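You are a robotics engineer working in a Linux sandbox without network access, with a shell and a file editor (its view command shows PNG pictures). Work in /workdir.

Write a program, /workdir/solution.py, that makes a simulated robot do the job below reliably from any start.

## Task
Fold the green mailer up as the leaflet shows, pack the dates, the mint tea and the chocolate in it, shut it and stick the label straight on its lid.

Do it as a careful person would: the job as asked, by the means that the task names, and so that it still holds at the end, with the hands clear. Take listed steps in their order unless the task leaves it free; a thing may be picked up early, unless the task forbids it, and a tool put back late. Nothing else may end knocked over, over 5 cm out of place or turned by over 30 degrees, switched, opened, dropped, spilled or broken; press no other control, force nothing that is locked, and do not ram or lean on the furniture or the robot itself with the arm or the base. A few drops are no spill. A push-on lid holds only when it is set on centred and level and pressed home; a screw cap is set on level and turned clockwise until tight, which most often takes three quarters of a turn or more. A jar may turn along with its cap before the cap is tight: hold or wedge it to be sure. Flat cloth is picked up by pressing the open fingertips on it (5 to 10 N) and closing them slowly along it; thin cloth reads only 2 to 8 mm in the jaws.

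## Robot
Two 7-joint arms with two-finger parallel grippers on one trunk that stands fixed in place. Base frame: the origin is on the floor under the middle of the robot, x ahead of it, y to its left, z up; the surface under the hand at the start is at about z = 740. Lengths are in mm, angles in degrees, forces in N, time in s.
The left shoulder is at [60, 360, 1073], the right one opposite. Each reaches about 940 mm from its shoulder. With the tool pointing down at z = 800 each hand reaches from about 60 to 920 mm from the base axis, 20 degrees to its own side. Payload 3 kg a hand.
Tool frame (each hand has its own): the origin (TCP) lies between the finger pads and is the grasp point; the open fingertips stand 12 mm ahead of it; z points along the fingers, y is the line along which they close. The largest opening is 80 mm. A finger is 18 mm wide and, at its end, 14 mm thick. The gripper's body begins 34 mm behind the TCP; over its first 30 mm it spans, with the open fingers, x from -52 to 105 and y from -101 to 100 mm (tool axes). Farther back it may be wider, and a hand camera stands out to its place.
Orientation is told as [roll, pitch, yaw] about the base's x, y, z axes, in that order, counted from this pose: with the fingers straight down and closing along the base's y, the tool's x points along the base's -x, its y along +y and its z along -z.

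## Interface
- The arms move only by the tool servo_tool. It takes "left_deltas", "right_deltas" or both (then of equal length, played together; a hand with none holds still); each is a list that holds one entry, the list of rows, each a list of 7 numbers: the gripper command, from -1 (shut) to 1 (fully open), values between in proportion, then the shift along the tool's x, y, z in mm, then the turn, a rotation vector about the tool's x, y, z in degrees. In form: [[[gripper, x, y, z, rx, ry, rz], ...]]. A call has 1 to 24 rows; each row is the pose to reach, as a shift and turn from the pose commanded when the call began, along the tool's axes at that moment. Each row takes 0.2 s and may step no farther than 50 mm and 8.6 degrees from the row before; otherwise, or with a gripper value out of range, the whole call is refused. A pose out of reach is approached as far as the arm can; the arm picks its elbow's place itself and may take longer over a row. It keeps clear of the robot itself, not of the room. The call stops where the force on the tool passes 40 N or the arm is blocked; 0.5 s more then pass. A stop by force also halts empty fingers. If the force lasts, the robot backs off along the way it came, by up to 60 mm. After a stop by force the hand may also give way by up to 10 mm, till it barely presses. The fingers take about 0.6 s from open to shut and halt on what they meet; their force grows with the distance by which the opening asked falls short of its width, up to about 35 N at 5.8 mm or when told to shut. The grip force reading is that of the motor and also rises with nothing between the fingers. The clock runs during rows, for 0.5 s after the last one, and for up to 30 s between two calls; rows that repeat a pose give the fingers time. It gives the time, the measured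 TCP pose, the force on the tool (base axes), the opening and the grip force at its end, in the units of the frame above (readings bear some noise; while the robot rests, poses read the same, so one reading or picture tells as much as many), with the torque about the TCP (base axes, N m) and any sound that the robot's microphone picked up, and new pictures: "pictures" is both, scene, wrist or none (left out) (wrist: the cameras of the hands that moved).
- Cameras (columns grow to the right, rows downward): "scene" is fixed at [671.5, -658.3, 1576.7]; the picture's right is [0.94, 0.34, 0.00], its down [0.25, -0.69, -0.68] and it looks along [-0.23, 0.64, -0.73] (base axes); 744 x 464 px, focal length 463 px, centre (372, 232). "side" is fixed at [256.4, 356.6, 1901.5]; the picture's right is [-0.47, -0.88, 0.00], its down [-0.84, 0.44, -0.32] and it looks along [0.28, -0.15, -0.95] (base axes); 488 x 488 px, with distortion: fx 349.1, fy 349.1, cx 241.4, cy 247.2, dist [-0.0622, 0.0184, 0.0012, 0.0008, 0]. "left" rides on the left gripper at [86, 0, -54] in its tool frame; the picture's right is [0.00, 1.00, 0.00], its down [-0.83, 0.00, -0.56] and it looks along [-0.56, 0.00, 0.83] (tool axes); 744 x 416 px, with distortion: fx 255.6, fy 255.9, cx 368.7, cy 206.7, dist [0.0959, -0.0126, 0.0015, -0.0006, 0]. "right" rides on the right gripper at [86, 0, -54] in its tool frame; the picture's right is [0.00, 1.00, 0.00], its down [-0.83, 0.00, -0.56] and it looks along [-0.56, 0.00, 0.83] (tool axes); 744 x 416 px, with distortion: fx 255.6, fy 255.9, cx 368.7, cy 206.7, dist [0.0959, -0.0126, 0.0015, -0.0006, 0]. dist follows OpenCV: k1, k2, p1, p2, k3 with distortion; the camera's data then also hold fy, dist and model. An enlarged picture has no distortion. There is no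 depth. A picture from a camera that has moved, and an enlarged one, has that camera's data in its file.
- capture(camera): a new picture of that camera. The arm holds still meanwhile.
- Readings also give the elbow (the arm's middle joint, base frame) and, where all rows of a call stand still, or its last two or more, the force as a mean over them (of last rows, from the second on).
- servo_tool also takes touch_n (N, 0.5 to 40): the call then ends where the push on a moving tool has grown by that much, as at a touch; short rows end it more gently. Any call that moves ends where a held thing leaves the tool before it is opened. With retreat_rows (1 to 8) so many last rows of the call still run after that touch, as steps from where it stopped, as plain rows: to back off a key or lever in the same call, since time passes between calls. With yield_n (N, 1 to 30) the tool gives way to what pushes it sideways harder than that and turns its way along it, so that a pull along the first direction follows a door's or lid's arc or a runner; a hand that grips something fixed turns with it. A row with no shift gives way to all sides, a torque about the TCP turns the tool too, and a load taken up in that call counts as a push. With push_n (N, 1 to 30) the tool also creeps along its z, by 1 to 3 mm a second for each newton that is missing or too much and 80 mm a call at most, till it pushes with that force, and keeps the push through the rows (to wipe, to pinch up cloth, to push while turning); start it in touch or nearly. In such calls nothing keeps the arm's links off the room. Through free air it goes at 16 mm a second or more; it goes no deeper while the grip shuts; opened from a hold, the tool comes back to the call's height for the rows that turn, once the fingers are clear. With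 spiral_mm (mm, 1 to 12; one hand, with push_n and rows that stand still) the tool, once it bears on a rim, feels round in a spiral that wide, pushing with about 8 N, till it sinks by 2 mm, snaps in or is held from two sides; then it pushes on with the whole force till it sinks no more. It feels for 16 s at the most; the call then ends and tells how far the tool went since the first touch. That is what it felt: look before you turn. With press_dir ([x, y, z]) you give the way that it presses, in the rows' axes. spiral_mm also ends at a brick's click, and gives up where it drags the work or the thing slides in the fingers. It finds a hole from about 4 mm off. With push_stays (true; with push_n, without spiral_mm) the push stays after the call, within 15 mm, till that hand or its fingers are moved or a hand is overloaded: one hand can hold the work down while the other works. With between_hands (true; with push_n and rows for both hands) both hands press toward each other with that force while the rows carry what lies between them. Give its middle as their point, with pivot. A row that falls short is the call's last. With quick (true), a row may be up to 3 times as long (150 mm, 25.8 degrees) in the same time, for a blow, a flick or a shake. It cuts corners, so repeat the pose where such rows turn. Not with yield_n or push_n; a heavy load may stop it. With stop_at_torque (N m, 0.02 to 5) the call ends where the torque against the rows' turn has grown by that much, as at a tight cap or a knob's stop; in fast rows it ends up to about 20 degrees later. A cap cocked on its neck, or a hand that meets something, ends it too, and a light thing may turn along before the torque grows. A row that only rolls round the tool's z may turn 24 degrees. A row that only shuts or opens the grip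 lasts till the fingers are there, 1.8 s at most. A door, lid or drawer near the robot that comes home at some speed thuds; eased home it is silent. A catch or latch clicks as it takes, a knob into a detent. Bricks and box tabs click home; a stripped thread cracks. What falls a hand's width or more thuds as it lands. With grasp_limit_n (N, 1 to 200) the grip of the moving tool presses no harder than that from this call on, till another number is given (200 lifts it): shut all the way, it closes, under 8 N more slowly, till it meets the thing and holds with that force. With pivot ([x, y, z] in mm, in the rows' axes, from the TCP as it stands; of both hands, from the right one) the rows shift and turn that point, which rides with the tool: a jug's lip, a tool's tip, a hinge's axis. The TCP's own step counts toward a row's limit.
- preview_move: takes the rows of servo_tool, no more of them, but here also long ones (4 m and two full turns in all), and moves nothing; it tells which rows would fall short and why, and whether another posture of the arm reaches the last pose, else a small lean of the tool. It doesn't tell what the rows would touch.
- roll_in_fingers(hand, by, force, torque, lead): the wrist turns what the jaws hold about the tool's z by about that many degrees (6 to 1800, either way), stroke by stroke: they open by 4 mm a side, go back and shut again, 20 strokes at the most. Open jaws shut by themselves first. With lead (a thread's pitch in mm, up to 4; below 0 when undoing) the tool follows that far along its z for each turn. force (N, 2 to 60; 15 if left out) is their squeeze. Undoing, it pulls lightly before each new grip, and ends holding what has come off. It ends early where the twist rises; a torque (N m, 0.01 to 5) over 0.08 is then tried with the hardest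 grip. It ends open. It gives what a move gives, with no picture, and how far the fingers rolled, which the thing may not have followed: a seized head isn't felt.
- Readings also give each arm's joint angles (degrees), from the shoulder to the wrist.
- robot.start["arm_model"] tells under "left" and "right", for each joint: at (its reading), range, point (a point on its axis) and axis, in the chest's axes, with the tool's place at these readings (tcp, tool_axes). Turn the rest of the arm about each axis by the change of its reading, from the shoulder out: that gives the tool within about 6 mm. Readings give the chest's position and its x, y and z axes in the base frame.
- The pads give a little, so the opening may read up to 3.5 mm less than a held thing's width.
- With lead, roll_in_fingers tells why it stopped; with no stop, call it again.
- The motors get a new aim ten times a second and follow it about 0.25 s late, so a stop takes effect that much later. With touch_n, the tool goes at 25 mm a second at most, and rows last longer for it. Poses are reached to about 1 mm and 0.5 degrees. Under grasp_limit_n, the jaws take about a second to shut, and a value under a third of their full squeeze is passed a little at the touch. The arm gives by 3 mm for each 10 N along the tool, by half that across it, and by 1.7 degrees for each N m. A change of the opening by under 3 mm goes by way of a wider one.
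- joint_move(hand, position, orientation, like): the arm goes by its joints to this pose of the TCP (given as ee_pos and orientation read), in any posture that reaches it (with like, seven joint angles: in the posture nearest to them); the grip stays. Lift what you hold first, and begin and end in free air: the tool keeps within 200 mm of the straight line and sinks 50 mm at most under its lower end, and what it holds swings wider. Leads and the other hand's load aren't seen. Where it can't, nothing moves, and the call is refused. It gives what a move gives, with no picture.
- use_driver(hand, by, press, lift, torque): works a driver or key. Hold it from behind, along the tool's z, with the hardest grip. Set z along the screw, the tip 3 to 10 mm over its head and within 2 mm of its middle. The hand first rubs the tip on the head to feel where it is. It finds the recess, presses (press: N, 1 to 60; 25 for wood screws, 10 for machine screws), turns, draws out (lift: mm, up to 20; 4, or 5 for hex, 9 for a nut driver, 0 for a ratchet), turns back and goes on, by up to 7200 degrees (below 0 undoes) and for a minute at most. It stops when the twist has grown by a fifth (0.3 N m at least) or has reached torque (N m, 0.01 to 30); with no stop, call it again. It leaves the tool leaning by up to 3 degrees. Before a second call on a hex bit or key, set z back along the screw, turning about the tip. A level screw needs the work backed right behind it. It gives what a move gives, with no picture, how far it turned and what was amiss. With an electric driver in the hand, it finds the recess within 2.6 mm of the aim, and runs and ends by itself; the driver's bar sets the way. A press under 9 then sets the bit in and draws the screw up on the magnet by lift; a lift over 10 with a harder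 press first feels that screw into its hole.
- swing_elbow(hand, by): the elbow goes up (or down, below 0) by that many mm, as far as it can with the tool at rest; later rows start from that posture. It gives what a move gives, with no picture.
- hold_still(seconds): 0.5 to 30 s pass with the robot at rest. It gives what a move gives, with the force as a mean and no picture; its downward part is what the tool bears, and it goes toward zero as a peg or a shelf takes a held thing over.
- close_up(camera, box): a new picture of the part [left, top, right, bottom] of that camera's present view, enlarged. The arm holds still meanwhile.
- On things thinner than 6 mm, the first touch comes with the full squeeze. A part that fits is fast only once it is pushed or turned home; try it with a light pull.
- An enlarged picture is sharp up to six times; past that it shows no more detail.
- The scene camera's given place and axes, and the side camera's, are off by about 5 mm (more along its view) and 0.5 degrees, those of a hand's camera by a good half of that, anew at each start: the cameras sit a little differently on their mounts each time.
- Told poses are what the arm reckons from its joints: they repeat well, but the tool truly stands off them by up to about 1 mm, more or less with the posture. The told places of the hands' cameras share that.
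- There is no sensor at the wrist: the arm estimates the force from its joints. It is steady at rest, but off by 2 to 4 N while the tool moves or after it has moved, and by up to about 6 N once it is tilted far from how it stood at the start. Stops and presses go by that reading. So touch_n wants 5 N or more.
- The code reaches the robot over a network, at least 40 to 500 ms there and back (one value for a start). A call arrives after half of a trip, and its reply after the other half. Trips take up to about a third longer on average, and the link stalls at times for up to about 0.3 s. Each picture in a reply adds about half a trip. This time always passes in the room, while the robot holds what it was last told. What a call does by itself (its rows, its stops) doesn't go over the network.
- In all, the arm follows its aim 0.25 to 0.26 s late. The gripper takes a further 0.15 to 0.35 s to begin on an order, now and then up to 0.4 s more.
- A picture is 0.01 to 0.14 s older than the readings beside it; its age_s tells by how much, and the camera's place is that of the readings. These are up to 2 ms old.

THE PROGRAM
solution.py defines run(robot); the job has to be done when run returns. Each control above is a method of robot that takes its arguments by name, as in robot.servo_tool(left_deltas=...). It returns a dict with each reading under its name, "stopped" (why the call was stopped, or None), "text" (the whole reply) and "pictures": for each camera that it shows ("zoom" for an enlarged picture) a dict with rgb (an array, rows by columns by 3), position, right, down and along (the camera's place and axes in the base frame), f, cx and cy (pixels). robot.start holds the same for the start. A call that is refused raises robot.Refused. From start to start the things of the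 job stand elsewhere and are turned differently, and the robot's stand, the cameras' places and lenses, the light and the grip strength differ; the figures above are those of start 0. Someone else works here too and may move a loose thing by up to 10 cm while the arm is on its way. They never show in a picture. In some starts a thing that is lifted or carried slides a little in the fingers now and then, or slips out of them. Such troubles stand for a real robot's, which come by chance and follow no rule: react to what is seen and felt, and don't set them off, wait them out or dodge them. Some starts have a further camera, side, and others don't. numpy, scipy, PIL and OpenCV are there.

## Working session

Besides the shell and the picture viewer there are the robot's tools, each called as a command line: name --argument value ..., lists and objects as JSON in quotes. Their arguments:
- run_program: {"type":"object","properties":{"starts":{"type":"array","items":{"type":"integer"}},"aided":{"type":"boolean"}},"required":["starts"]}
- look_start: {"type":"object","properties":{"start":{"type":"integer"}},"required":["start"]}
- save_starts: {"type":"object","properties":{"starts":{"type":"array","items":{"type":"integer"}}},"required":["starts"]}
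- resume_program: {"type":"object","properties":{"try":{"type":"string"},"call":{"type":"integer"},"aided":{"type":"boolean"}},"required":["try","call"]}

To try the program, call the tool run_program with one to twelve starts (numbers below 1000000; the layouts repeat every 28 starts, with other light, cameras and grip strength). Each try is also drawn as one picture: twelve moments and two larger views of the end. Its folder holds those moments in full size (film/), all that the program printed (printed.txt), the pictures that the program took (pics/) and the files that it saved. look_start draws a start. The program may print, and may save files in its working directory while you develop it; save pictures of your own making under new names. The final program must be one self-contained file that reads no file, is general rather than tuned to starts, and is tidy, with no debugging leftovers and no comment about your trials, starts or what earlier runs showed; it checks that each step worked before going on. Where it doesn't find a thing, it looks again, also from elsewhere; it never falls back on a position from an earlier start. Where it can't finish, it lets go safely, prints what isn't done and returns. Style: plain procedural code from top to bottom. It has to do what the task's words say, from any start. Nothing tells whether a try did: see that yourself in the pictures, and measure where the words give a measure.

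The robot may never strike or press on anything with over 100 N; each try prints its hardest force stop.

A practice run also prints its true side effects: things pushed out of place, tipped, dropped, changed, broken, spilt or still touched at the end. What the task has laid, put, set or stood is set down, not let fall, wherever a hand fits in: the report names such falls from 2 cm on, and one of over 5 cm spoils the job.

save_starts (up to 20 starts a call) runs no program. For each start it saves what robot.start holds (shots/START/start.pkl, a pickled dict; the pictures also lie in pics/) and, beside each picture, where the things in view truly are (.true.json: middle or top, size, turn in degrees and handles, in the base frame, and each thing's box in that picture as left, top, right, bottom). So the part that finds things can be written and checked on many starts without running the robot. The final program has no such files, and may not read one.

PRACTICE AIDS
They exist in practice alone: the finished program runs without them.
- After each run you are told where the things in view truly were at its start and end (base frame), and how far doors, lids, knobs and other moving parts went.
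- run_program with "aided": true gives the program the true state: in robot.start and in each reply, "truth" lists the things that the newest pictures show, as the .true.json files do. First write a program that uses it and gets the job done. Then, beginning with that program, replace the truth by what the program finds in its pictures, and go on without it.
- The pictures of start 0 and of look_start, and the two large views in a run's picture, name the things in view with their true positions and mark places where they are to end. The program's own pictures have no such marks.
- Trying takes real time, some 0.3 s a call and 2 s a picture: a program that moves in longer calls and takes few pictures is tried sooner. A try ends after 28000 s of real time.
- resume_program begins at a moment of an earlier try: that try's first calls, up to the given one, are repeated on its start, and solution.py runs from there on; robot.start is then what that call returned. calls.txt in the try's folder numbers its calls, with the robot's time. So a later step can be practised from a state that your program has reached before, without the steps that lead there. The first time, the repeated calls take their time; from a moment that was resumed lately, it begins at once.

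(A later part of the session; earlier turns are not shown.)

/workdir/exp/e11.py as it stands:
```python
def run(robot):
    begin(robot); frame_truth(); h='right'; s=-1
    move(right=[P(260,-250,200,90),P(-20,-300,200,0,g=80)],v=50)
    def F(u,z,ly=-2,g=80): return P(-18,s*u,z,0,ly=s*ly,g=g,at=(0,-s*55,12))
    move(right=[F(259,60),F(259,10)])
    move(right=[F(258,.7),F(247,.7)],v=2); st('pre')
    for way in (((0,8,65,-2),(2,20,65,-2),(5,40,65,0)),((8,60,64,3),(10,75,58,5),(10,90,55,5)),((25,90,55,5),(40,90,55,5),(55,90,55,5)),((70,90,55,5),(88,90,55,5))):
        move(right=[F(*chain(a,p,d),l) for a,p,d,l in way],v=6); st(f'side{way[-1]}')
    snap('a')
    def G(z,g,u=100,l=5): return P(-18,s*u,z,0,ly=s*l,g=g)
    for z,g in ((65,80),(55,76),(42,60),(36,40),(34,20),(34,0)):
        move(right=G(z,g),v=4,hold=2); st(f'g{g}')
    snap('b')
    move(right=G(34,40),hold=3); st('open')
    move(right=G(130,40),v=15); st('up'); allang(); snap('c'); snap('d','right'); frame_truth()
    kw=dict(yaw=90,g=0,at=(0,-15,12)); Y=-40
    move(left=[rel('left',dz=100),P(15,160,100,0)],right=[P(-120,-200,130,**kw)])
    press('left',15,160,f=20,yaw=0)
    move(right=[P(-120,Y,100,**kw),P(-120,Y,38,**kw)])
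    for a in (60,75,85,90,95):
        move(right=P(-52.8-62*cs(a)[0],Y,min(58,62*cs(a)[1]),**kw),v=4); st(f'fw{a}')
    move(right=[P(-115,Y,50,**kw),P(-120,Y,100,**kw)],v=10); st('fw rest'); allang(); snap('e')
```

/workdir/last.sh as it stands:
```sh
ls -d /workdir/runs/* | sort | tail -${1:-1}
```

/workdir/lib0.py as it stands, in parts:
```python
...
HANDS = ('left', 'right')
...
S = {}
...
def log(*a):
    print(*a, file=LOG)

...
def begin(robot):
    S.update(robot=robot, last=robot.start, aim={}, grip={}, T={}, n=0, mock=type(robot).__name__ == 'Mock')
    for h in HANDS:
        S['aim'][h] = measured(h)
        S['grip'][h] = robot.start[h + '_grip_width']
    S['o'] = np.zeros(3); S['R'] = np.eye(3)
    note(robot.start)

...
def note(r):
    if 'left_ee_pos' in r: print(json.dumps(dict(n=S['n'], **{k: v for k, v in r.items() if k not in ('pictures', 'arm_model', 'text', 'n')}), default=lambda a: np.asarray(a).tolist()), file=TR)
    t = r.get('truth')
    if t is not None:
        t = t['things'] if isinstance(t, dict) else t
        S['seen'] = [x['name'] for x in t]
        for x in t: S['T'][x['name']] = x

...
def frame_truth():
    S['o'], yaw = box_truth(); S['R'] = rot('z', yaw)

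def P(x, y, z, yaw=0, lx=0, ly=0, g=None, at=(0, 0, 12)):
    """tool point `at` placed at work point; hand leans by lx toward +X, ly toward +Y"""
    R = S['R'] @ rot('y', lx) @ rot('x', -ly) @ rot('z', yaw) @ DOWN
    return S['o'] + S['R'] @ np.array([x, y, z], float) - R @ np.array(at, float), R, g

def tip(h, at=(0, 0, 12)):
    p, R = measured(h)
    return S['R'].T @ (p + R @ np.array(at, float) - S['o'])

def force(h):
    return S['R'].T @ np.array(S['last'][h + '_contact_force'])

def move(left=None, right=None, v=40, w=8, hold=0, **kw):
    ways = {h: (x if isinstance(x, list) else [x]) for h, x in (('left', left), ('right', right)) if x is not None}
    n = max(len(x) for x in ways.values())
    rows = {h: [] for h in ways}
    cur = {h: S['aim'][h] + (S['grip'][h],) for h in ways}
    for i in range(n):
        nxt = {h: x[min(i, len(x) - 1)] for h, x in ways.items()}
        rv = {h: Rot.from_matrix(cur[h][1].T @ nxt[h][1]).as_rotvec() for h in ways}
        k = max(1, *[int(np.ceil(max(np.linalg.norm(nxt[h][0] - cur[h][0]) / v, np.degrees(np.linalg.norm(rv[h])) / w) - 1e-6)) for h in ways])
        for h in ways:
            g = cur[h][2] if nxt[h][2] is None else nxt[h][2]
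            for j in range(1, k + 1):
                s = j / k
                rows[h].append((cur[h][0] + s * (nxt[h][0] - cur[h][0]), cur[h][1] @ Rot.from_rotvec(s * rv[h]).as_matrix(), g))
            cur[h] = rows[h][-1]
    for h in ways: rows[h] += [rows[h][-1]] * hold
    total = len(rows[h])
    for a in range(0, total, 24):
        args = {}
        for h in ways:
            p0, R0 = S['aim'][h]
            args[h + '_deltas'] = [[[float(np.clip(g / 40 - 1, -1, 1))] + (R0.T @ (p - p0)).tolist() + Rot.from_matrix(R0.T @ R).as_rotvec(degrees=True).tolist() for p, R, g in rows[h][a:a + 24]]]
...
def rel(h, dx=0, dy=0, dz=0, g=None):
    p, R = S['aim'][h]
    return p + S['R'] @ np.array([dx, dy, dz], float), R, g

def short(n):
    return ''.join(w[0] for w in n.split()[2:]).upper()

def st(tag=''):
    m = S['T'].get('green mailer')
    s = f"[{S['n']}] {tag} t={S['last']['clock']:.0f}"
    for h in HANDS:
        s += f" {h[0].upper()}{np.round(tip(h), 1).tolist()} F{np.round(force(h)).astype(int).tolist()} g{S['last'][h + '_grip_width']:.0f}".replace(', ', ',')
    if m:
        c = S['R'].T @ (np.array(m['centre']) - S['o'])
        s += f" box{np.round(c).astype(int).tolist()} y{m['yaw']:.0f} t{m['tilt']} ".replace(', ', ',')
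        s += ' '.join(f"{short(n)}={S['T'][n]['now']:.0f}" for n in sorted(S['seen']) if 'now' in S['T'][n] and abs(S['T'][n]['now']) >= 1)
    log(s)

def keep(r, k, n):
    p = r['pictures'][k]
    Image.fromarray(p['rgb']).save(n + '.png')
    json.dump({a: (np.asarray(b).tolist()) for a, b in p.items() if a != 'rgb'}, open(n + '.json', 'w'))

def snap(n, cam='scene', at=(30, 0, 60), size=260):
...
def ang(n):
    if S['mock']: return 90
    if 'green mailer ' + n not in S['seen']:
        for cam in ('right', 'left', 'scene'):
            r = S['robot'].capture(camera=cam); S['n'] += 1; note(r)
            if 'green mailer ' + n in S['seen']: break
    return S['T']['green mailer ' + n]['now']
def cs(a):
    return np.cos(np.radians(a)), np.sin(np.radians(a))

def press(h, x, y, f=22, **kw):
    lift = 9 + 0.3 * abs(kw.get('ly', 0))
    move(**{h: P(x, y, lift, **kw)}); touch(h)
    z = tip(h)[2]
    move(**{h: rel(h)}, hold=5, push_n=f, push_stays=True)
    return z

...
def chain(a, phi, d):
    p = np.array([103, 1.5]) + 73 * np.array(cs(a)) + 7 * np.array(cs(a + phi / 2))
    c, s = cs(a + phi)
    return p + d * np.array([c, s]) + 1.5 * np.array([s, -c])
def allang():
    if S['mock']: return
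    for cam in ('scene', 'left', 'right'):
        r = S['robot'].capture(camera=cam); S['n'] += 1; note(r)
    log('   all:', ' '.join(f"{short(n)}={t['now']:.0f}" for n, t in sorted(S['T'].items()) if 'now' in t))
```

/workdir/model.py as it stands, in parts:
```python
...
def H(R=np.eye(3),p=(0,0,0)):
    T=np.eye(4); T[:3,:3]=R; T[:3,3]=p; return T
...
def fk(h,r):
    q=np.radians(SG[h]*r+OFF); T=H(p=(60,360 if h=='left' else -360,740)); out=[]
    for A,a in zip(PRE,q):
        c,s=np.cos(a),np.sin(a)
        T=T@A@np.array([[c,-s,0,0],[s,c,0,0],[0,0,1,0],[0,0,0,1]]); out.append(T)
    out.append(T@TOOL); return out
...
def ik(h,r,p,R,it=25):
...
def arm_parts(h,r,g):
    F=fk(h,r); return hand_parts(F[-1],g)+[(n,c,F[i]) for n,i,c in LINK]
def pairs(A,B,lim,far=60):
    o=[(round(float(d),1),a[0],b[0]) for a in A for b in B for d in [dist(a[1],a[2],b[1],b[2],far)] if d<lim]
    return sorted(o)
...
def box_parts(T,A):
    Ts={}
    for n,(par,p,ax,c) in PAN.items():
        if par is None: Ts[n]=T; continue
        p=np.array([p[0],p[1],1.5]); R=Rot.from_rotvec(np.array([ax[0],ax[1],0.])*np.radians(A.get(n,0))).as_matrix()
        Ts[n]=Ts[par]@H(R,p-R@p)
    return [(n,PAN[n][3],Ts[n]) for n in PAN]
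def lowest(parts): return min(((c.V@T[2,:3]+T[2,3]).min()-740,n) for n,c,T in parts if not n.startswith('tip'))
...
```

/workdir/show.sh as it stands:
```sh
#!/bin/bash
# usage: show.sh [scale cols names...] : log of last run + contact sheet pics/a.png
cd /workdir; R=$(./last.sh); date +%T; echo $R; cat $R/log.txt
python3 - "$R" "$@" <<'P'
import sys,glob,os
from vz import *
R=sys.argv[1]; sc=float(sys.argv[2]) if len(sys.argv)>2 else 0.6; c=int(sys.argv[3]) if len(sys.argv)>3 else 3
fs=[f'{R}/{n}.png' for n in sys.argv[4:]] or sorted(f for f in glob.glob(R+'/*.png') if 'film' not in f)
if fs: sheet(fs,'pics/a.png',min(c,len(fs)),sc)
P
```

View /workdir/pics/a.png

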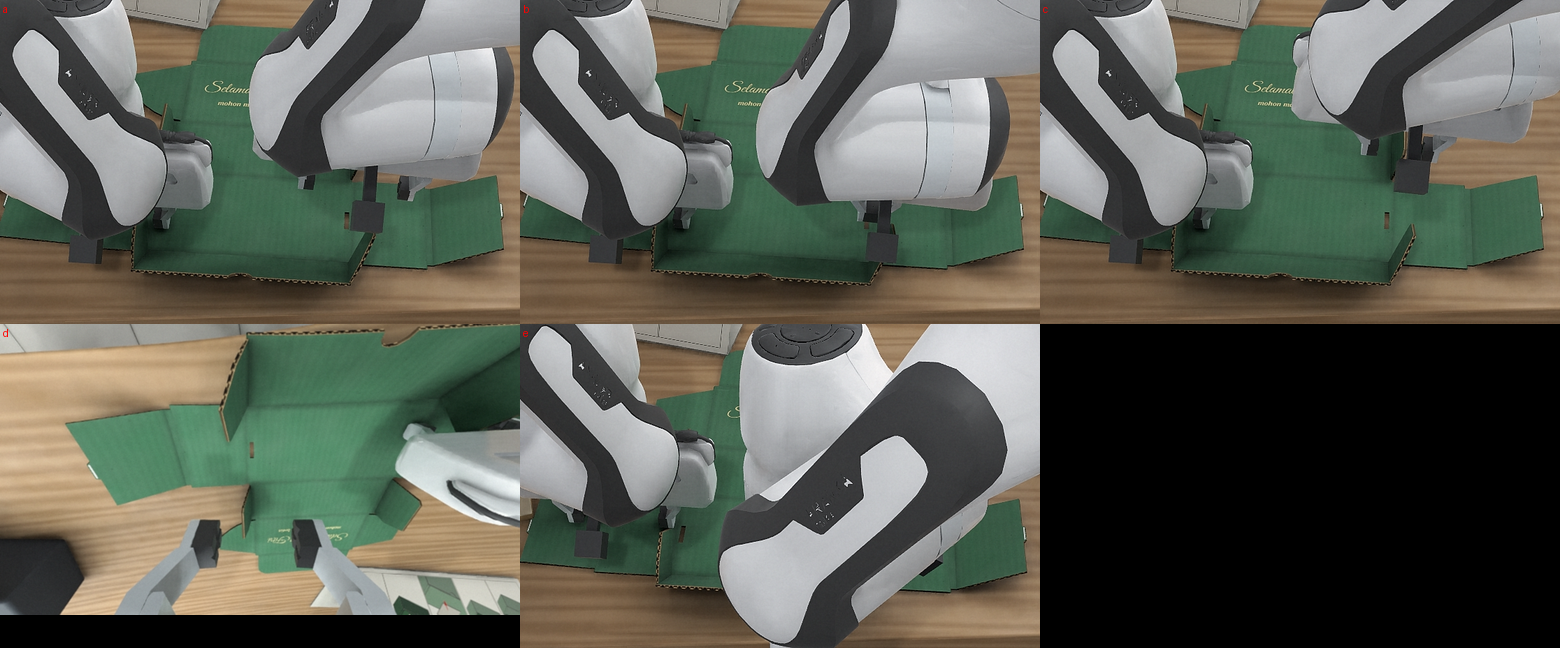

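```bash
cd /workdir
python3 - <<'E'
s=open('lib0.py').read()
s=s.replace("""            for j in range(1, k + 1):
                s = j / k
""","""            for s in steps:
""").replace("""        for h in ways:
            g = cur[h][2] if""","""        steps = [j / k for j in range(1, k + 1)]
        L = max(np.linalg.norm(nxt[h][0] - cur[h][0]) for h in ways)
        if L / k > 14: steps = steps[:-1] + [1 - 0.4 / k, 1 - 0.12 / k, 1]
        for h in ways:
            g = cur[h][2] if""")
a=s.index("def st(tag=''):"); b=s.index("def keep(")
s=s[:a]+'''def st(tag=''):
    m = S['T'].get('green mailer'); old = S.setdefault('old', {})
    s = f"[{S['n']}] {tag} t={S['last']['clock']:.0f}"
    def new(k, x, tol):
        if k in old and np.abs(np.array(x) - old[k]).max() < tol: return False
        old[k] = np.array(x); return True
    for h in HANDS:
        if new(h, np.r_[tip(h), force(h) / 2, S['last'][h + '_grip_width']], 1.5):
            s += f" {h[0].upper()}{np.round(tip(h), 1).tolist()} F{np.round(force(h)).astype(int).tolist()} g{S['last'][h + '_grip_width']:.0f}".replace(', ', ',')
    if m:
        c = S['R'].T @ (np.array(m['centre']) - S['o'])
        if new('box', m['centre'][:2] + [m['yaw'], m['tilt']], 0.9): s += f" box{np.round(c).astype(int).tolist()} y{m['yaw']:.0f} t{m['tilt']}".replace(', ', ',')
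        s += ''.join(f" {short(n)}={S['T'][n]['now']:.0f}" for n in sorted(S['seen']) if 'now' in S['T'][n] and (n in old or abs(S['T'][n]['now']) > 1.5) and new(n, S['T'][n]['now'], 1))
    log(s)

'''+s[b:]
open('lib0.py','w').write(s)
s=open('exp/e11.py').read()
s=s.replace("(((0,8,65,-2),(2,20,65,-2),(5,40,65,0)),((8,60,64,3),(10,75,58,5),(10,90,55,5)),((25,90,55,5),(40,90,55,5),(55,90,55,5)),((70,90,55,5),(88,90,55,5)))",
"(((0,8,64,-2),(0,20,64,-2),(0,40,64,0)),((0,55,62,3),(0,70,55,5),(0,90,50,5)),((0,105,50,5),(0,120,50,5)),((0,135,50,5),(0,150,50,5)),((0,130,50,5),(10,110,50,5),(25,100,50,5)),((40,100,50,5),(55,100,50,5)),((70,100,50,5),(86,100,50,5)))")
s=s.replace("    snap('a')\n","    snap('a')\n    if ang('right outer wall')<40: return\n").replace("((65,80),(55,76)","((60,78),(52,72)")
open('exp/e11.py','w').write(s)
E
cat lib0.py exp/e11.py > solution.py; python3 mock.py 021:36
```

```text
calls 29 time 65
```

resume_program --try "021_start25" --call 36 --aided true

```text
start 25: the program ran to its end; ended at 124 s after 12 calls; force stops 0; side effects: parcel is still touched; parcel left roll is still touched; parcel left inner is still touched; picture: runs/023_start25/film.png
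truly, at the start (base frame, mm): green mailer middle [501.0, -42.0, 741.0], turned -93.0 degrees; dates middle [560.0, 454.0, 757.0], turned 14.0 degrees; green mailer inside top [505.0, -42.0, 743.0], turned -93.0 degrees; mint tea middle [581.0, 372.0, 757.0], turned 14.0 degrees; chocolate middle [601.0, 289.0, 757.0], turned 14.0 degrees; label middle [585.0, -425.0, 815.0], turned -108.0 degrees; green mailer right lid wing middle [668.0, -171.0, 741.0], turned to 0.0 degrees (shut 90.0, open 0.0); green mailer lid middle [676.0, -52.0, 741.0], turned to -0.0 degrees (shut 90.0, open 0.0); green mailer back wall middle [590.0, -47.0, 741.0], turned to -0.0 degrees (shut 90.0, open 0.0); green mailer right back ear middle [581.0, -170.0, 741.0], turned to 0.0 degrees (shut 90.0, open 0.0); green mailer tuck flap middle [758.0, -57.0, 741.0], turned to -0.0 degrees (shut 90.0, open 0.0); beige work board middle [581.0, 372.0, 744.0], turned 14.0 degrees; green mailer right outer wall middle [493.0, -182.0, 741.0], turned to -0.0 degrees (shut 90.0, open 0.0); green mailer right wall top middle [491.0, -222.0, 741.0], turned to 0.0 degrees (shut 90.0, open 0.0); green mailer left lid wing middle [682.0, 66.0, 741.0], turned to 0.0 degrees (shut 90.0, open 0.0); green mailer left back ear middle [595.0, 75.0, 741.0], turned to 0.0 degrees (shut 90.0, open 0.0)
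truly, at the end (base frame, mm): green mailer middle [509.0, 4.0, 741.0], turned -96.0 degrees; dates middle [565.0, 476.0, 757.0], turned 14.0 degrees; green mailer inside top [513.0, 3.0, 743.0], turned -96.0 degrees; mint tea middle [586.0, 393.0, 757.0], turned 14.0 degrees; chocolate middle [606.0, 311.0, 757.0], turned 14.0 degrees; label middle [585.0, -425.0, 815.0], turned -108.0 degrees; green mailer left outer wall middle [524.0, 143.0, 741.0], turned to 0.0 degrees (shut 90.0, open 0.0); green mailer left wall top middle [528.0, 183.0, 741.0], turned to -0.1 degrees (shut 90.0, open 0.0); green mailer right front ear middle [432.0, -98.0, 780.0], turned to 64.3 degrees (shut 90.0, open 0.0); green mailer left front ear middle [456.0, 111.0, 781.0], turned to 88.1 degrees (shut 90.0, open 0.0); green mailer left inner wall middle [532.0, 221.0, 741.0], turned to 0.1 degrees (shut 90.0, open 0.0); green mailer right outer wall middle [494.0, -135.0, 742.0], turned to -0.0 degrees (shut 90.0, open 0.0); green mailer right inner wall middle [488.0, -189.0, 775.0], turned to 71.2 degrees (shut 90.0, open 0.0); green mailer right wall top middle [489.0, -175.0, 742.0], turned to 0.6 degrees (shut 90.0, open 0.0); green mailer left back ear middle [606.0, 95.0, 764.0], turned to 88.3 degrees (shut 90.0, open 0.0); green mailer right back ear middle [583.0, -110.0, 764.0], turned to 75.8 degrees (shut 90.0, open 0.0)
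truly, parts that move: green mailer right lid wing turns from 90 (shut) to 0 (open) degrees: 0 at the start, 0 to 0 on the way, 0 at the end; green mailer lid turns from 90 (shut) to 0 (open) degrees: -0 at the start, -0 to -0 on the way, 0 at the end; green mailer back wall turns from 90 (shut) to 0 (open) degrees: -0 at the start, -0 to -0 on the way, -0 at the end; green mailer right back ear turns from 90 (shut) to 0 (open) degrees: 0 at the start, 0 to 75.8 on the way, 75.8 at the end; green mailer tuck flap turns from 90 (shut) to 0 (open) degrees: -0 at the start, -0 to -0 on the way, -0 at the end; green mailer right outer wall turns from 90 (shut) to 0 (open) degrees: -0 at the start, -0.1 to 3.1 on the way, -0 at the end; green mailer right wall top turns from 90 (shut) to 0 (open) degrees: 0 at the start, 0 to 12 on the way, 0.6 at the end; green mailer left lid wing turns from 90 (shut) to 0 (open) degrees: 0 at the start, 0 to 1.3 on the way, 1.3 at the end
```

```bash
cd /workdir && ./show.sh 0.7 3
```

```text
12:05:18
/workdir/runs/023_start25
[3] pre t=106 L[-16.4,137.2,3.5] F[-4,3,20] g79 R[-19.2,-306.2,1.6] F[-1,-14,4] g77 box[0,1,1] y-96 t0 FW=40 LBE=88 LFE=88
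[4] side(0, 40, 64, 0) t=108 R[-18.9,-289.9,44.8] F[-1,-13,7] g77 box[1,1,1] y-96 t0 RIW=26 RWT=12
[5] side(0, 90, 50, 5) t=111 R[-18.6,-236.4,50.1] F[1,-2,-1] g80 RFE=64 RIW=82 RWT=9
[6] side(0, 120, 50, 5) t=114 R[-19.0,-209.5,45.6] F[0,0,0] g80 RIW=111 ROW=2
[7] side(0, 150, 50, 5) t=115 R[-18.9,-189.0,28.2] F[1,-2,0] g80 RBE=76 RFE=67 RIW=140 ROW=3
[8] side(25, 100, 50, 5) t=118 R[-19.5,-197.2,74.6] F[-1,0,0] g80 RFE=64 RIW=72 ROW=-0 RWT=1
[9] side(55, 100, 50, 5) t=121 R[-19.2,-152.7,84.2] F[-1,-1,0] g80
[10] side(86, 100, 50, 5) t=123 R[-19.3,-106.6,69.3] F[0,0,0] g80
```

View /workdir/pics/a.png

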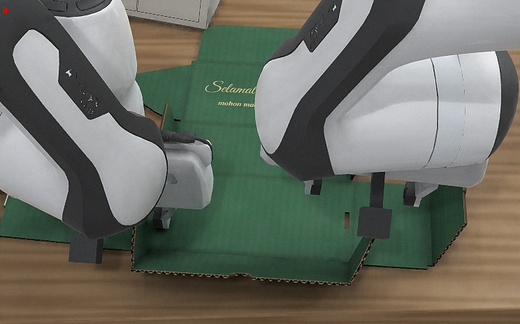

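```bash
cd /workdir
cat >> lib0.py <<'E'

def Hm(R=np.eye(3), p=(0, 0, 0)):
    T = np.eye(4); T[:3, :3] = R; T[:3, 3] = p; return T
def hinge(x, y, ax, a):
    p = np.array([x, y, 1.5]); R = Rot.from_rotvec(np.array([ax[0], ax[1], 0.]) * np.radians(a)).as_matrix()
    return Hm(R, p - R @ p)
def on(T, p, z, x, g=None, at=(0, 0, 12)):
    """tool pose: point `at` at flat point p of panel T; fingers along z, camera toward x"""
    z = np.array(z, float); z /= np.linalg.norm(z); x = np.array(x, float); x = x - z * (x @ z); x /= np.linalg.norm(x)
    R = S['R'] @ T[:3, :3] @ np.array([x, np.cross(z, x), z]).T
    return S['o'] + S['R'] @ (T[:3, :3] @ np.array(p, float) + T[:3, 3]) - R @ np.array(at, float), R, g
def EAR(f, s, w, e, r, h, lean, g=None, back=0):
    T = hinge(f * 51.3, 0, (0, -f), w) @ hinge(0, s * 100, (s, 0), e)
    c, n = cs(lean)
    return on(T, (f * (51.3 + h), s * (100 + r), 1.5), (-f * c, -s * n, 0), (0, s, 0), g, (0, 0, 12 + back))
E
cat > chk.py <<'E'
import os,sys
os.makedirs('/tmp/mock',exist_ok=True); os.chdir('/tmp/mock'); sys.path.insert(0,'/workdir')
exec(open('/workdir/lib0.py').read())
import model as M
S['o']=np.array([500,-20,740.]); S['R']=np.eye(3)
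Q={'left':np.array([-20,0,0,130,0,50,-20.]),'right':np.array([20,0,0,130,0,50,20.])}
def chk(h,pose,A,tag='',skip=(),lim=10):
    p,R,g=pose
    T0=M.fk(h,Q[h])[-1]; rv=Rot.from_matrix(T0[:3,:3].T@R).as_rotvec()
    for s in np.linspace(0,1,8)[1:]: Q[h],ep,er=M.ik(h,Q[h],T0[:3,3]*(1-s)+s*p,T0[:3,:3]@Rot.from_rotvec(rv*s).as_matrix())
    parts=M.arm_parts(h,Q[h],g or 0); B=M.box_parts(M.H(S['R'],S['o']),A)
    o=[x for x in M.pairs(parts,B,lim) if not (x[1][:3] in('tip','fin') and x[2] in skip)]
    lo=M.lowest(parts)
    print(tag,'q',Q[h].round().astype(int).tolist(),'ERR%.0f'%(ep+er) if ep+er>1 else '','low %.0f %s'%lo,' '.join('%s/%s:%.0f'%(b,c,a) for a,b,c in o[:5]))
    return parts+B
E
cat > /tmp/c.py <<'E'
exec(open('/workdir/chk.py').read())
for e in (0,50,100,145): chk('right',EAR(-1,-1,70,e,33,38,0,4),dict(FW=70,BW=70,RFE=e),f'f{e}',['RFE'])
chk('right',EAR(-1,-1,70,50,33,38,0,4),{})
for lean,r,h in ((38,38,36),(30,40,36),(45,36,40)):
  for e in (0,30,60,90,120,130,140): chk('right',EAR(1,-1,70,e,r,h,lean,4 if e else 30),dict(FW=70,BW=70,RFE=75,RBE=e),f'b{lean} {e}',['RBE'])
E
python3 /tmp/c.py
```

```text
f0 q [40, 21, -19, 142, -107, 1, 41]  low 47 body 
f50 q [40, 21, -19, 142, -91, 1, -25]  low 57 fin+ 
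f100 q [34, 21, -10, 141, -82, 5, -83]  low 61 fin- 
f145 q [30, 21, -2, 140, -84, 9, -125]  low 54 fin- fin-/FW:-7 tip-/FW:-2
 q [26, 20, -4, 142, -93, 6, -26]  low 57 fin+ 
b38 0 q [-40, 53, 51, 120, 1, 38, -82]  low 21 cam blk/RLW:-12
b38 30 q [-36, 41, 50, 136, 10, 10, -60]  low 45 body blk/RLW:-0
b38 60 q [-8, 29, 33, 142, 22, -7, -30]  low 57 fin- 
b38 90 q [62, 29, -26, 139, 35, 1, 6]  low 63 fin- cam/FW:9
b38 120 q [90, 46, -52, 128, 27, 27, 49]  low 57 fin+ body/L:-3 cam/FW:4 body/BW:5
b38 130 q [89, 48, -51, 123, 20, 35, 63]  low 54 fin+ body/L:-16 body/BW:-8 plug/L:7 cam/FW:8
b38 140 q [85, 49, -49, 116, 15, 44, 75]  low 51 fin+ body/L:-24 body/BW:-9 plug/L:-8 blk/L:6 tip+/BW:6
b30 0 q [-43, 57, 55, 119, -19, 42, -66]  low 32 body blk/RLW:-12 body/RLW:2
b30 30 q [-35, 41, 48, 133, -11, 18, -40]  low 50 body blk/RLW:-3 body/RLW:8
b30 60 q [-7, 27, 28, 140, -3, 5, -8]  low 60 fin- 
b30 90 q [38, 24, -10, 138, -4, 10, 34]  low 65 fin+ 
b30 120 q [59, 30, -26, 127, -6, 29, 69]  low 60 fin+ body/L:-6 body/BW:5
b30 130 q [59, 33, -26, 122, -6, 37, 78]  low 57 fin+ body/L:-18 body/BW:-4 plug/L:-1 blk/L:6
b30 140 q [58, 36, -25, 116, -6, 45, 87]  low 54 fin+ body/L:-24 plug/L:-8 body/BW:-4 blk/L:1 tip+/BW:7
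b45 0 q [-61, 86, 68, 118, -45, 48, -54]  low 11 cam blk/RLW:-11
b45 30 q [-52, 59, 55, 135, -46, 9, -21]  low 37 cam blk/RLW:4
b45 60 q [-4, 30, 21, 145, -19, -19, 5]  low 57 cam 
b45 90 q [61, 30, -23, 141, 33, -10, 9]  low 64 fin- cam/FW:3 cam/RFE:5
b45 120 q [98, 53, -57, 129, 34, 25, 47]  low 57 cam cam/FW:-4 body/L:-0 body/BW:7
b45 130 q [97, 56, -57, 123, 26, 34, 62]  low 52 cam body/L:-14 body/BW:-7 cam/FW:-0
b45 140 q [93, 56, -56, 117, 19, 44, 74]  low 45 cam body/L:-23 body/BW:-10 plug/L:-6 tip+/BW:6
```

```bash
cd /workdir
cat > exp/ops.py <<'E'
def wall_name(f): return 'front wall' if f<0 else 'back wall'
def wall_pose(f,a,r,Y,lx=0,ly=0):
    c,s=cs(a)
    return P(f*(51.3+r*c+1.5*s),Y,0.7+r*s,90,lx=lx,ly=ly,g=0,at=(0,f*15,12))
def raise_wall(f):
    L=73 if f<0 else 238.7; Y=-30 if f<0 else -55; ly=0 if f<0 else -8
    for pre in ((9,11,13) if f<0 else (5,7,9)):
        frame_truth(); r=L-pre
        W=lambda a,r:wall_pose(f,a,r,Y,-2*f,ly*max(0,1-a/40))
        p=W(0,L+5); move(right=[(p[0]+[0,0,z],)+p[1:] for z in (90,10)])
        move(right=[W(0,L+4),W(0,r)],v=2); st('pre')
        move(right=[W(a,r) for a in (3,6,10,20,30,40)],v=8); st('40')
        if ang(wall_name(f))>25: break
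        move(right=rel('right',dz=50,dx=f*20))
    else: return False
    move(right=[W(a,r-(L-r-16)*-min(1,(a-45)/35)) for a in (50,60,70,80,90)],v=8); st('90')
    move(right=[W(a,L-16+max(0,70-a)*0.75) for a in (80,70,60,50,40,32)],v=12); st('rest')
    move(right=rel('right',dz=70))
    return True
def over_wall(f,wait=0):
    L=73 if f<0 else 238.7; Y=-30 if f<0 else 0
    frame_truth(); a0=ang(wall_name(f)) if not S['mock'] else 44
    def E(a,out,z): return P(f*(51.3+(L-1)*cs(a)[0]+out),Y,(L-1)*cs(a)[1]+z,90,g=0,at=(0,f*15,12))
    move(right=[E(a0,15,50),E(a0,15,-14)])
    aa=list(np.arange(a0,85,10))
    move(right=[E(a,0,-15) for a in aa]+[wall_pose(f,a,L-16,Y) for a in (90,100,110,120,130,140 if f<0 else 148)],v=6 if f<0 else 10); st('over')
    if wait and not S['mock']: S['last']=S['robot'].hold_still(seconds=wait); S['n']+=1; note(S['last']); st('waited')
    move(right=[wall_pose(f,a,L-16,Y) for a in (130,120,110,100,90)]+[E(80,0,-15),E(70,0,-15),E(60,5,-10)],v=10); st('rest')
    move(right=rel('right',dz=50))
def nm(s): return 'left' if s>0 else 'right'
def ear(f,s):
    h=nm(s); frame_truth(); w=ang(wall_name(f)) if not S['mock'] else 70
    def Q(e,r,dw=0,dy=0,back=0,dz=0):
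        T=hinge(f*51.3,0,(0,-f),w+dw)@hinge(0,s*100,(s,0),e)
        p=T[:3,:3]@[f*(51.3+32),s*(100+r),1.5-1.5*cs(min(e,90))[1]]+T[:3,3]
        return P(p[0]-f*back,p[1]+s*dy,p[2]+dz,0,lx=-5 if f>0 else 0,g=80,at=(0,-s*55,12))
    move(**{h:[Q(0,46.5,0,15,45,60),Q(0,46.5,0,15,20),Q(0,46.5,0,4,0)]})
    move(**{h:[Q(0,46.5,0,-3,4),Q(8,46.5,10,-5,4)]},v=2); st('pre')
    move(**{h:[Q(e,r,8,0,4) for e,r in ((20,43),(35,44),(50,46))]},v=4); st('50')
    move(**{h:[Q(70,46,5,0,2),Q(90,38,5,0,8.8)]+[Q(e,36,3,0,8.8) for e in (105,120,135,145)]},v=5); st('145')
    move(**{h:[Q(e,36,0,0,8.8) for e in (130,110,90)]+[Q(70,46,0,3,2),Q(60,46,0,6,4)]},v=8); st('rest')
    move(**{h:rel(h,dz=60,dx=-10*f)})
def roll(s):
    h=nm(s); frame_truth()
    def F(u,z,ly=-2,g=80): return P(-18,s*u,z,0,ly=s*ly,g=g,at=(0,-s*55,12))
    def A(a,r,ly=-2): return F(103+r*cs(a)[0]+1.5*cs(a)[1],0.7+r*cs(a)[1],ly)
    for pre in (4,6,8):
        move(**{h:[F(259,100),F(259,10)]})
        move(**{h:[F(258,.7),F(253-pre,.7)]},v=2); st('pre')
        move(**{h:[A(a,150-pre) for a in (3,6,10,20,30,40)]},v=8); st('40')
        if ang(h+' outer wall')>20: break
        frame_truth()
    else: return False
    move(**{h:[A(a,r) for a,r in ((50,146),(60,144),(70,139),(80,133),(90,130))]},v=8); st('90'); snap('a')
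    for pp in ((15,30),(45,60),(75,90),(105,)):
        move(**{h:[F(*chain(91,p,50),0) for p in pp]},v=5); st(f'phi{pp[-1]}')
    snap('b')
    def G(z,g,u=100,l=0): return P(-12,s*u,z,0,ly=s*l,g=g)
    for z,g in ((55,78),(45,66),(38,50),(34,35),(34,20),(34,0)):
        move(**{h:G(z,g)},v=4,hold=2); st(f'g{g}')
    move(**{h:G(34,40)},hold=3); st('open')
    move(**{h:G(130,40)},v=15); st('up'); allang(); snap('c'); snap('d',h)
def hold_flap(s):
    h=nm(s); frame_truth()
    move(**{h:P(-10,s*218,100,-s*90,g=50)}); press(h,-5,s*218,f=20,yaw=-s*90); st('hold')
E
cat > exp/e12.py <<'E'
def run(robot):
    begin(robot); frame_truth()
    move(left=P(-10,220,150,0,g=80),right=P(-140,-100,150,90,g=0),v=50,w=8.5)
    move(left=P(-10,150,80,0)); press('left',-10,150,f=20,yaw=0); st('press')
    if not raise_wall(-1): return
    move(right=[P(-100,-120,120,90),P(250,-120,120,90)])
    if not raise_wall(1): return
    move(left=[rel('left',dz=100),P(-10,240,120,0)],right=[P(200,-60,210,90),P(-130,-60,210,90)])
    hold_flap(1)
    over_wall(-1,20)
    move(right=[P(-100,-30,230,90),P(240,-30,230,90)])
    over_wall(1)
    move(right=[P(150,-260,280,90),P(-30,-260,150,0,g=80)])
    ear(-1,-1); ear(1,-1); allang()
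    roll(-1)
E
cat lib0.py exp/ops.py exp/e12.py > solution.py; python3 mock.py 25
```

```text
9 line [255, 201]  arms(28.0, 'body', 'blk', 8)
10 line [255, 202]  arms(29.7, 'body', 'blk', 0)
calls 66 time 187
```

run_program --starts '[25]' --aided true

```text
start 25: the program ran to its end; ended at 81 s after 36 calls; force stops 0; side effects: parcel is still touched; parcel left side is still touched; parcel left inner is still touched; picture: runs/024_start25/film.png
truly, at the start (base frame, mm): green mailer middle [501.0, -42.0, 741.0], turned -93.0 degrees; dates middle [560.0, 454.0, 757.0], turned 14.0 degrees; green mailer inside top [505.0, -42.0, 743.0], turned -93.0 degrees; mint tea middle [581.0, 372.0, 757.0], turned 14.0 degrees; chocolate middle [601.0, 289.0, 757.0], turned 14.0 degrees; label middle [585.0, -425.0, 815.0], turned -108.0 degrees; green mailer right lid wing middle [668.0, -171.0, 741.0], turned to 0.0 degrees (shut 90.0, open 0.0); green mailer lid middle [676.0, -52.0, 741.0], turned to -0.0 degrees (shut 90.0, open 0.0); green mailer back wall middle [590.0, -47.0, 741.0], turned to -0.0 degrees (shut 90.0, open 0.0); green mailer right back ear middle [581.0, -170.0, 741.0], turned to 0.0 degrees (shut 90.0, open 0.0); green mailer tuck flap middle [758.0, -57.0, 741.0], turned to -0.0 degrees (shut 90.0, open 0.0); beige work board middle [581.0, 372.0, 744.0], turned 14.0 degrees; green mailer right outer wall middle [493.0, -182.0, 741.0], turned to -0.0 degrees (shut 90.0, open 0.0); green mailer right wall top middle [491.0, -222.0, 741.0], turned to 0.0 degrees (shut 90.0, open 0.0); green mailer left lid wing middle [682.0, 66.0, 741.0], turned to 0.0 degrees (shut 90.0, open 0.0); green mailer left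 back ear middle [595.0, 75.0, 741.0], turned to 0.0 degrees (shut 90.0, open 0.0)
truly, at the end (base frame, mm): green mailer middle [507.0, -42.0, 741.0], turned -92.0 degrees; dates middle [560.0, 454.0, 757.0], turned 14.0 degrees; green mailer inside top [511.0, -42.0, 743.0], turned -92.0 degrees; mint tea middle [581.0, 372.0, 757.0], turned 14.0 degrees; chocolate middle [601.0, 289.0, 757.0], turned 14.0 degrees; label middle [585.0, -425.0, 815.0], turned -108.0 degrees; green mailer left outer wall middle [512.0, 98.0, 741.0], turned to 0.0 degrees (shut 90.0, open 0.0); green mailer left wall top middle [513.0, 138.0, 741.0], turned to -0.4 degrees (shut 90.0, open 0.0); green mailer left inner wall middle [514.0, 176.0, 741.0], turned to 0.4 degrees (shut 90.0, open 0.0); green mailer left front ear middle [432.0, 83.0, 763.0], turned to 1.1 degrees (shut 90.0, open 0.0); green mailer left back ear middle [597.0, 78.0, 746.0], turned to 1.3 degrees (shut 90.0, open 0.0); green mailer front wall middle [427.0, -40.0, 764.0], turned to 38.1 degrees (shut 90.0, open 0.0); green mailer back wall middle [595.0, -45.0, 746.0], turned to 7.1 degrees (shut 90.0, open 0.0); green mailer tuck flap middle [762.0, -50.0, 773.0], turned to 0.8 degrees (shut 90.0, open 0.0); green mailer left lid wing middle [683.0, 71.0, 759.0], turned to 0.9 degrees (shut 90.0, open 0.0); green mailer lid middle [680.0, -48.0, 759.0], turned to 2.3 degrees (shut 90.0, open 0.0)
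truly, parts that move: green mailer right lid wing turns from 90 (shut) to 0 (open) degrees: 0 at the start, -0.2 to 0 on the way, -0.2 at the end; green mailer lid turns from 90 (shut) to 0 (open) degrees: -0 at the start, -0 to 17.2 on the way, 2.3 at the end; green mailer back wall turns from 90 (shut) to 0 (open) degrees: -0 at the start, -0 to 7.1 on the way, 7.1 at the end; green mailer right back ear turns from 90 (shut) to 0 (open) degrees: 0 at the start, 0 to 0 on the way, 0 at the end; green mailer tuck flap turns from 90 (shut) to 0 (open) degrees: -0 at the start, -0.1 to 6.7 on the way, 0.8 at the end; green mailer right outer wall turns from 90 (shut) to 0 (open) degrees: -0 at the start, -0 to 0.5 on the way, 0.3 at the end; green mailer right wall top turns from 90 (shut) to 0 (open) degrees: 0 at the start, -0.4 to 0 on the way, -0.4 at the end; green mailer left lid wing turns from 90 (shut) to 0 (open) degrees: 0 at the start, 0 to 4.3 on the way, 0.9 at the end
```

```bash
cd /workdir && ./show.sh 0.7 2
```

```text
12:10:50
/workdir/runs/024_start25
[5] press t=10 L[-9.5,150.1,3.4] F[-3,5,20] g79 R[-140.3,-100.3,149.8] F[1,0,-1] g0 box[1,0,1] y-93 t0
[7] pre t=16 L[-8.9,149.9,3.6] F[0,3,19] g80 R[-133.0,-32.5,0.9] F[-7,-3,1] g0 box[4,0,1] y-92 t0
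[8] 40 t=18 L[-7.1,149.6,3.7] F[3,2,20] g80 R[-120.5,-32.2,39.6] F[-10,-4,0] g0 box[11,1,13] y-90 t6 FW=19 LBE=6 LFE=4 LLW=4 LOW=6
[11] pre t=25 L[-12.1,150.8,3.6] F[4,1,19] g80 R[-134.9,-31.8,-0.1] F[-17,-2,3] g0 box[2,1,1] y-90 t0 FW=2 LBE=1 LFE=1 LLW=1 LOW=0
[12] 40 t=28 R[-117.3,-31.6,39.7] F[-8,-2,0] g0 box[8,2,6] y-89 t2 FW=31 LBE=2 LOW=2
[13] 90 t=31 R[-68.9,-29.8,59.4] F[-4,1,2] g0 box[8,2,1] y-89 t0 FW=81 LOW=0
[14] rest t=33 R[-139.7,-30.4,46.6] F[-1,-1,0] g0 box[7,1,1] y-89 t0 FW=39
[18] pre t=44 R[301.7,-58.5,2.5] F[5,-2,-1] g0 box[-2,0,2] y-90 t0
[20] 40 t=51 L[-13.8,149.9,3.5] F[1,0,20] g80 R[246.1,-55.9,152.7] F[-1,1,-1] g0 box[-3,0,1] y-90 t0
[23] pre t=58 R[301.4,-59.3,3.6] F[9,-4,0] g0 box[-2,0,1] y-90 t0
[25] 40 t=64 R[244.7,-56.6,150.9] F[4,-2,0] g0 box[-2,0,3] y-90 t1 L=17 TF=7
[31] pre t=73 L[-13.8,150.0,3.6] F[-4,4,19] g80 R[299.1,-59.3,4.4] F[11,-5,1] g0 box[-6,0,1] y-92 t0 BW=3 L=3 TF=0
[32] 40 t=78 R[242.5,-55.4,149.3] F[1,0,-1] g0 L=16 TF=5
```

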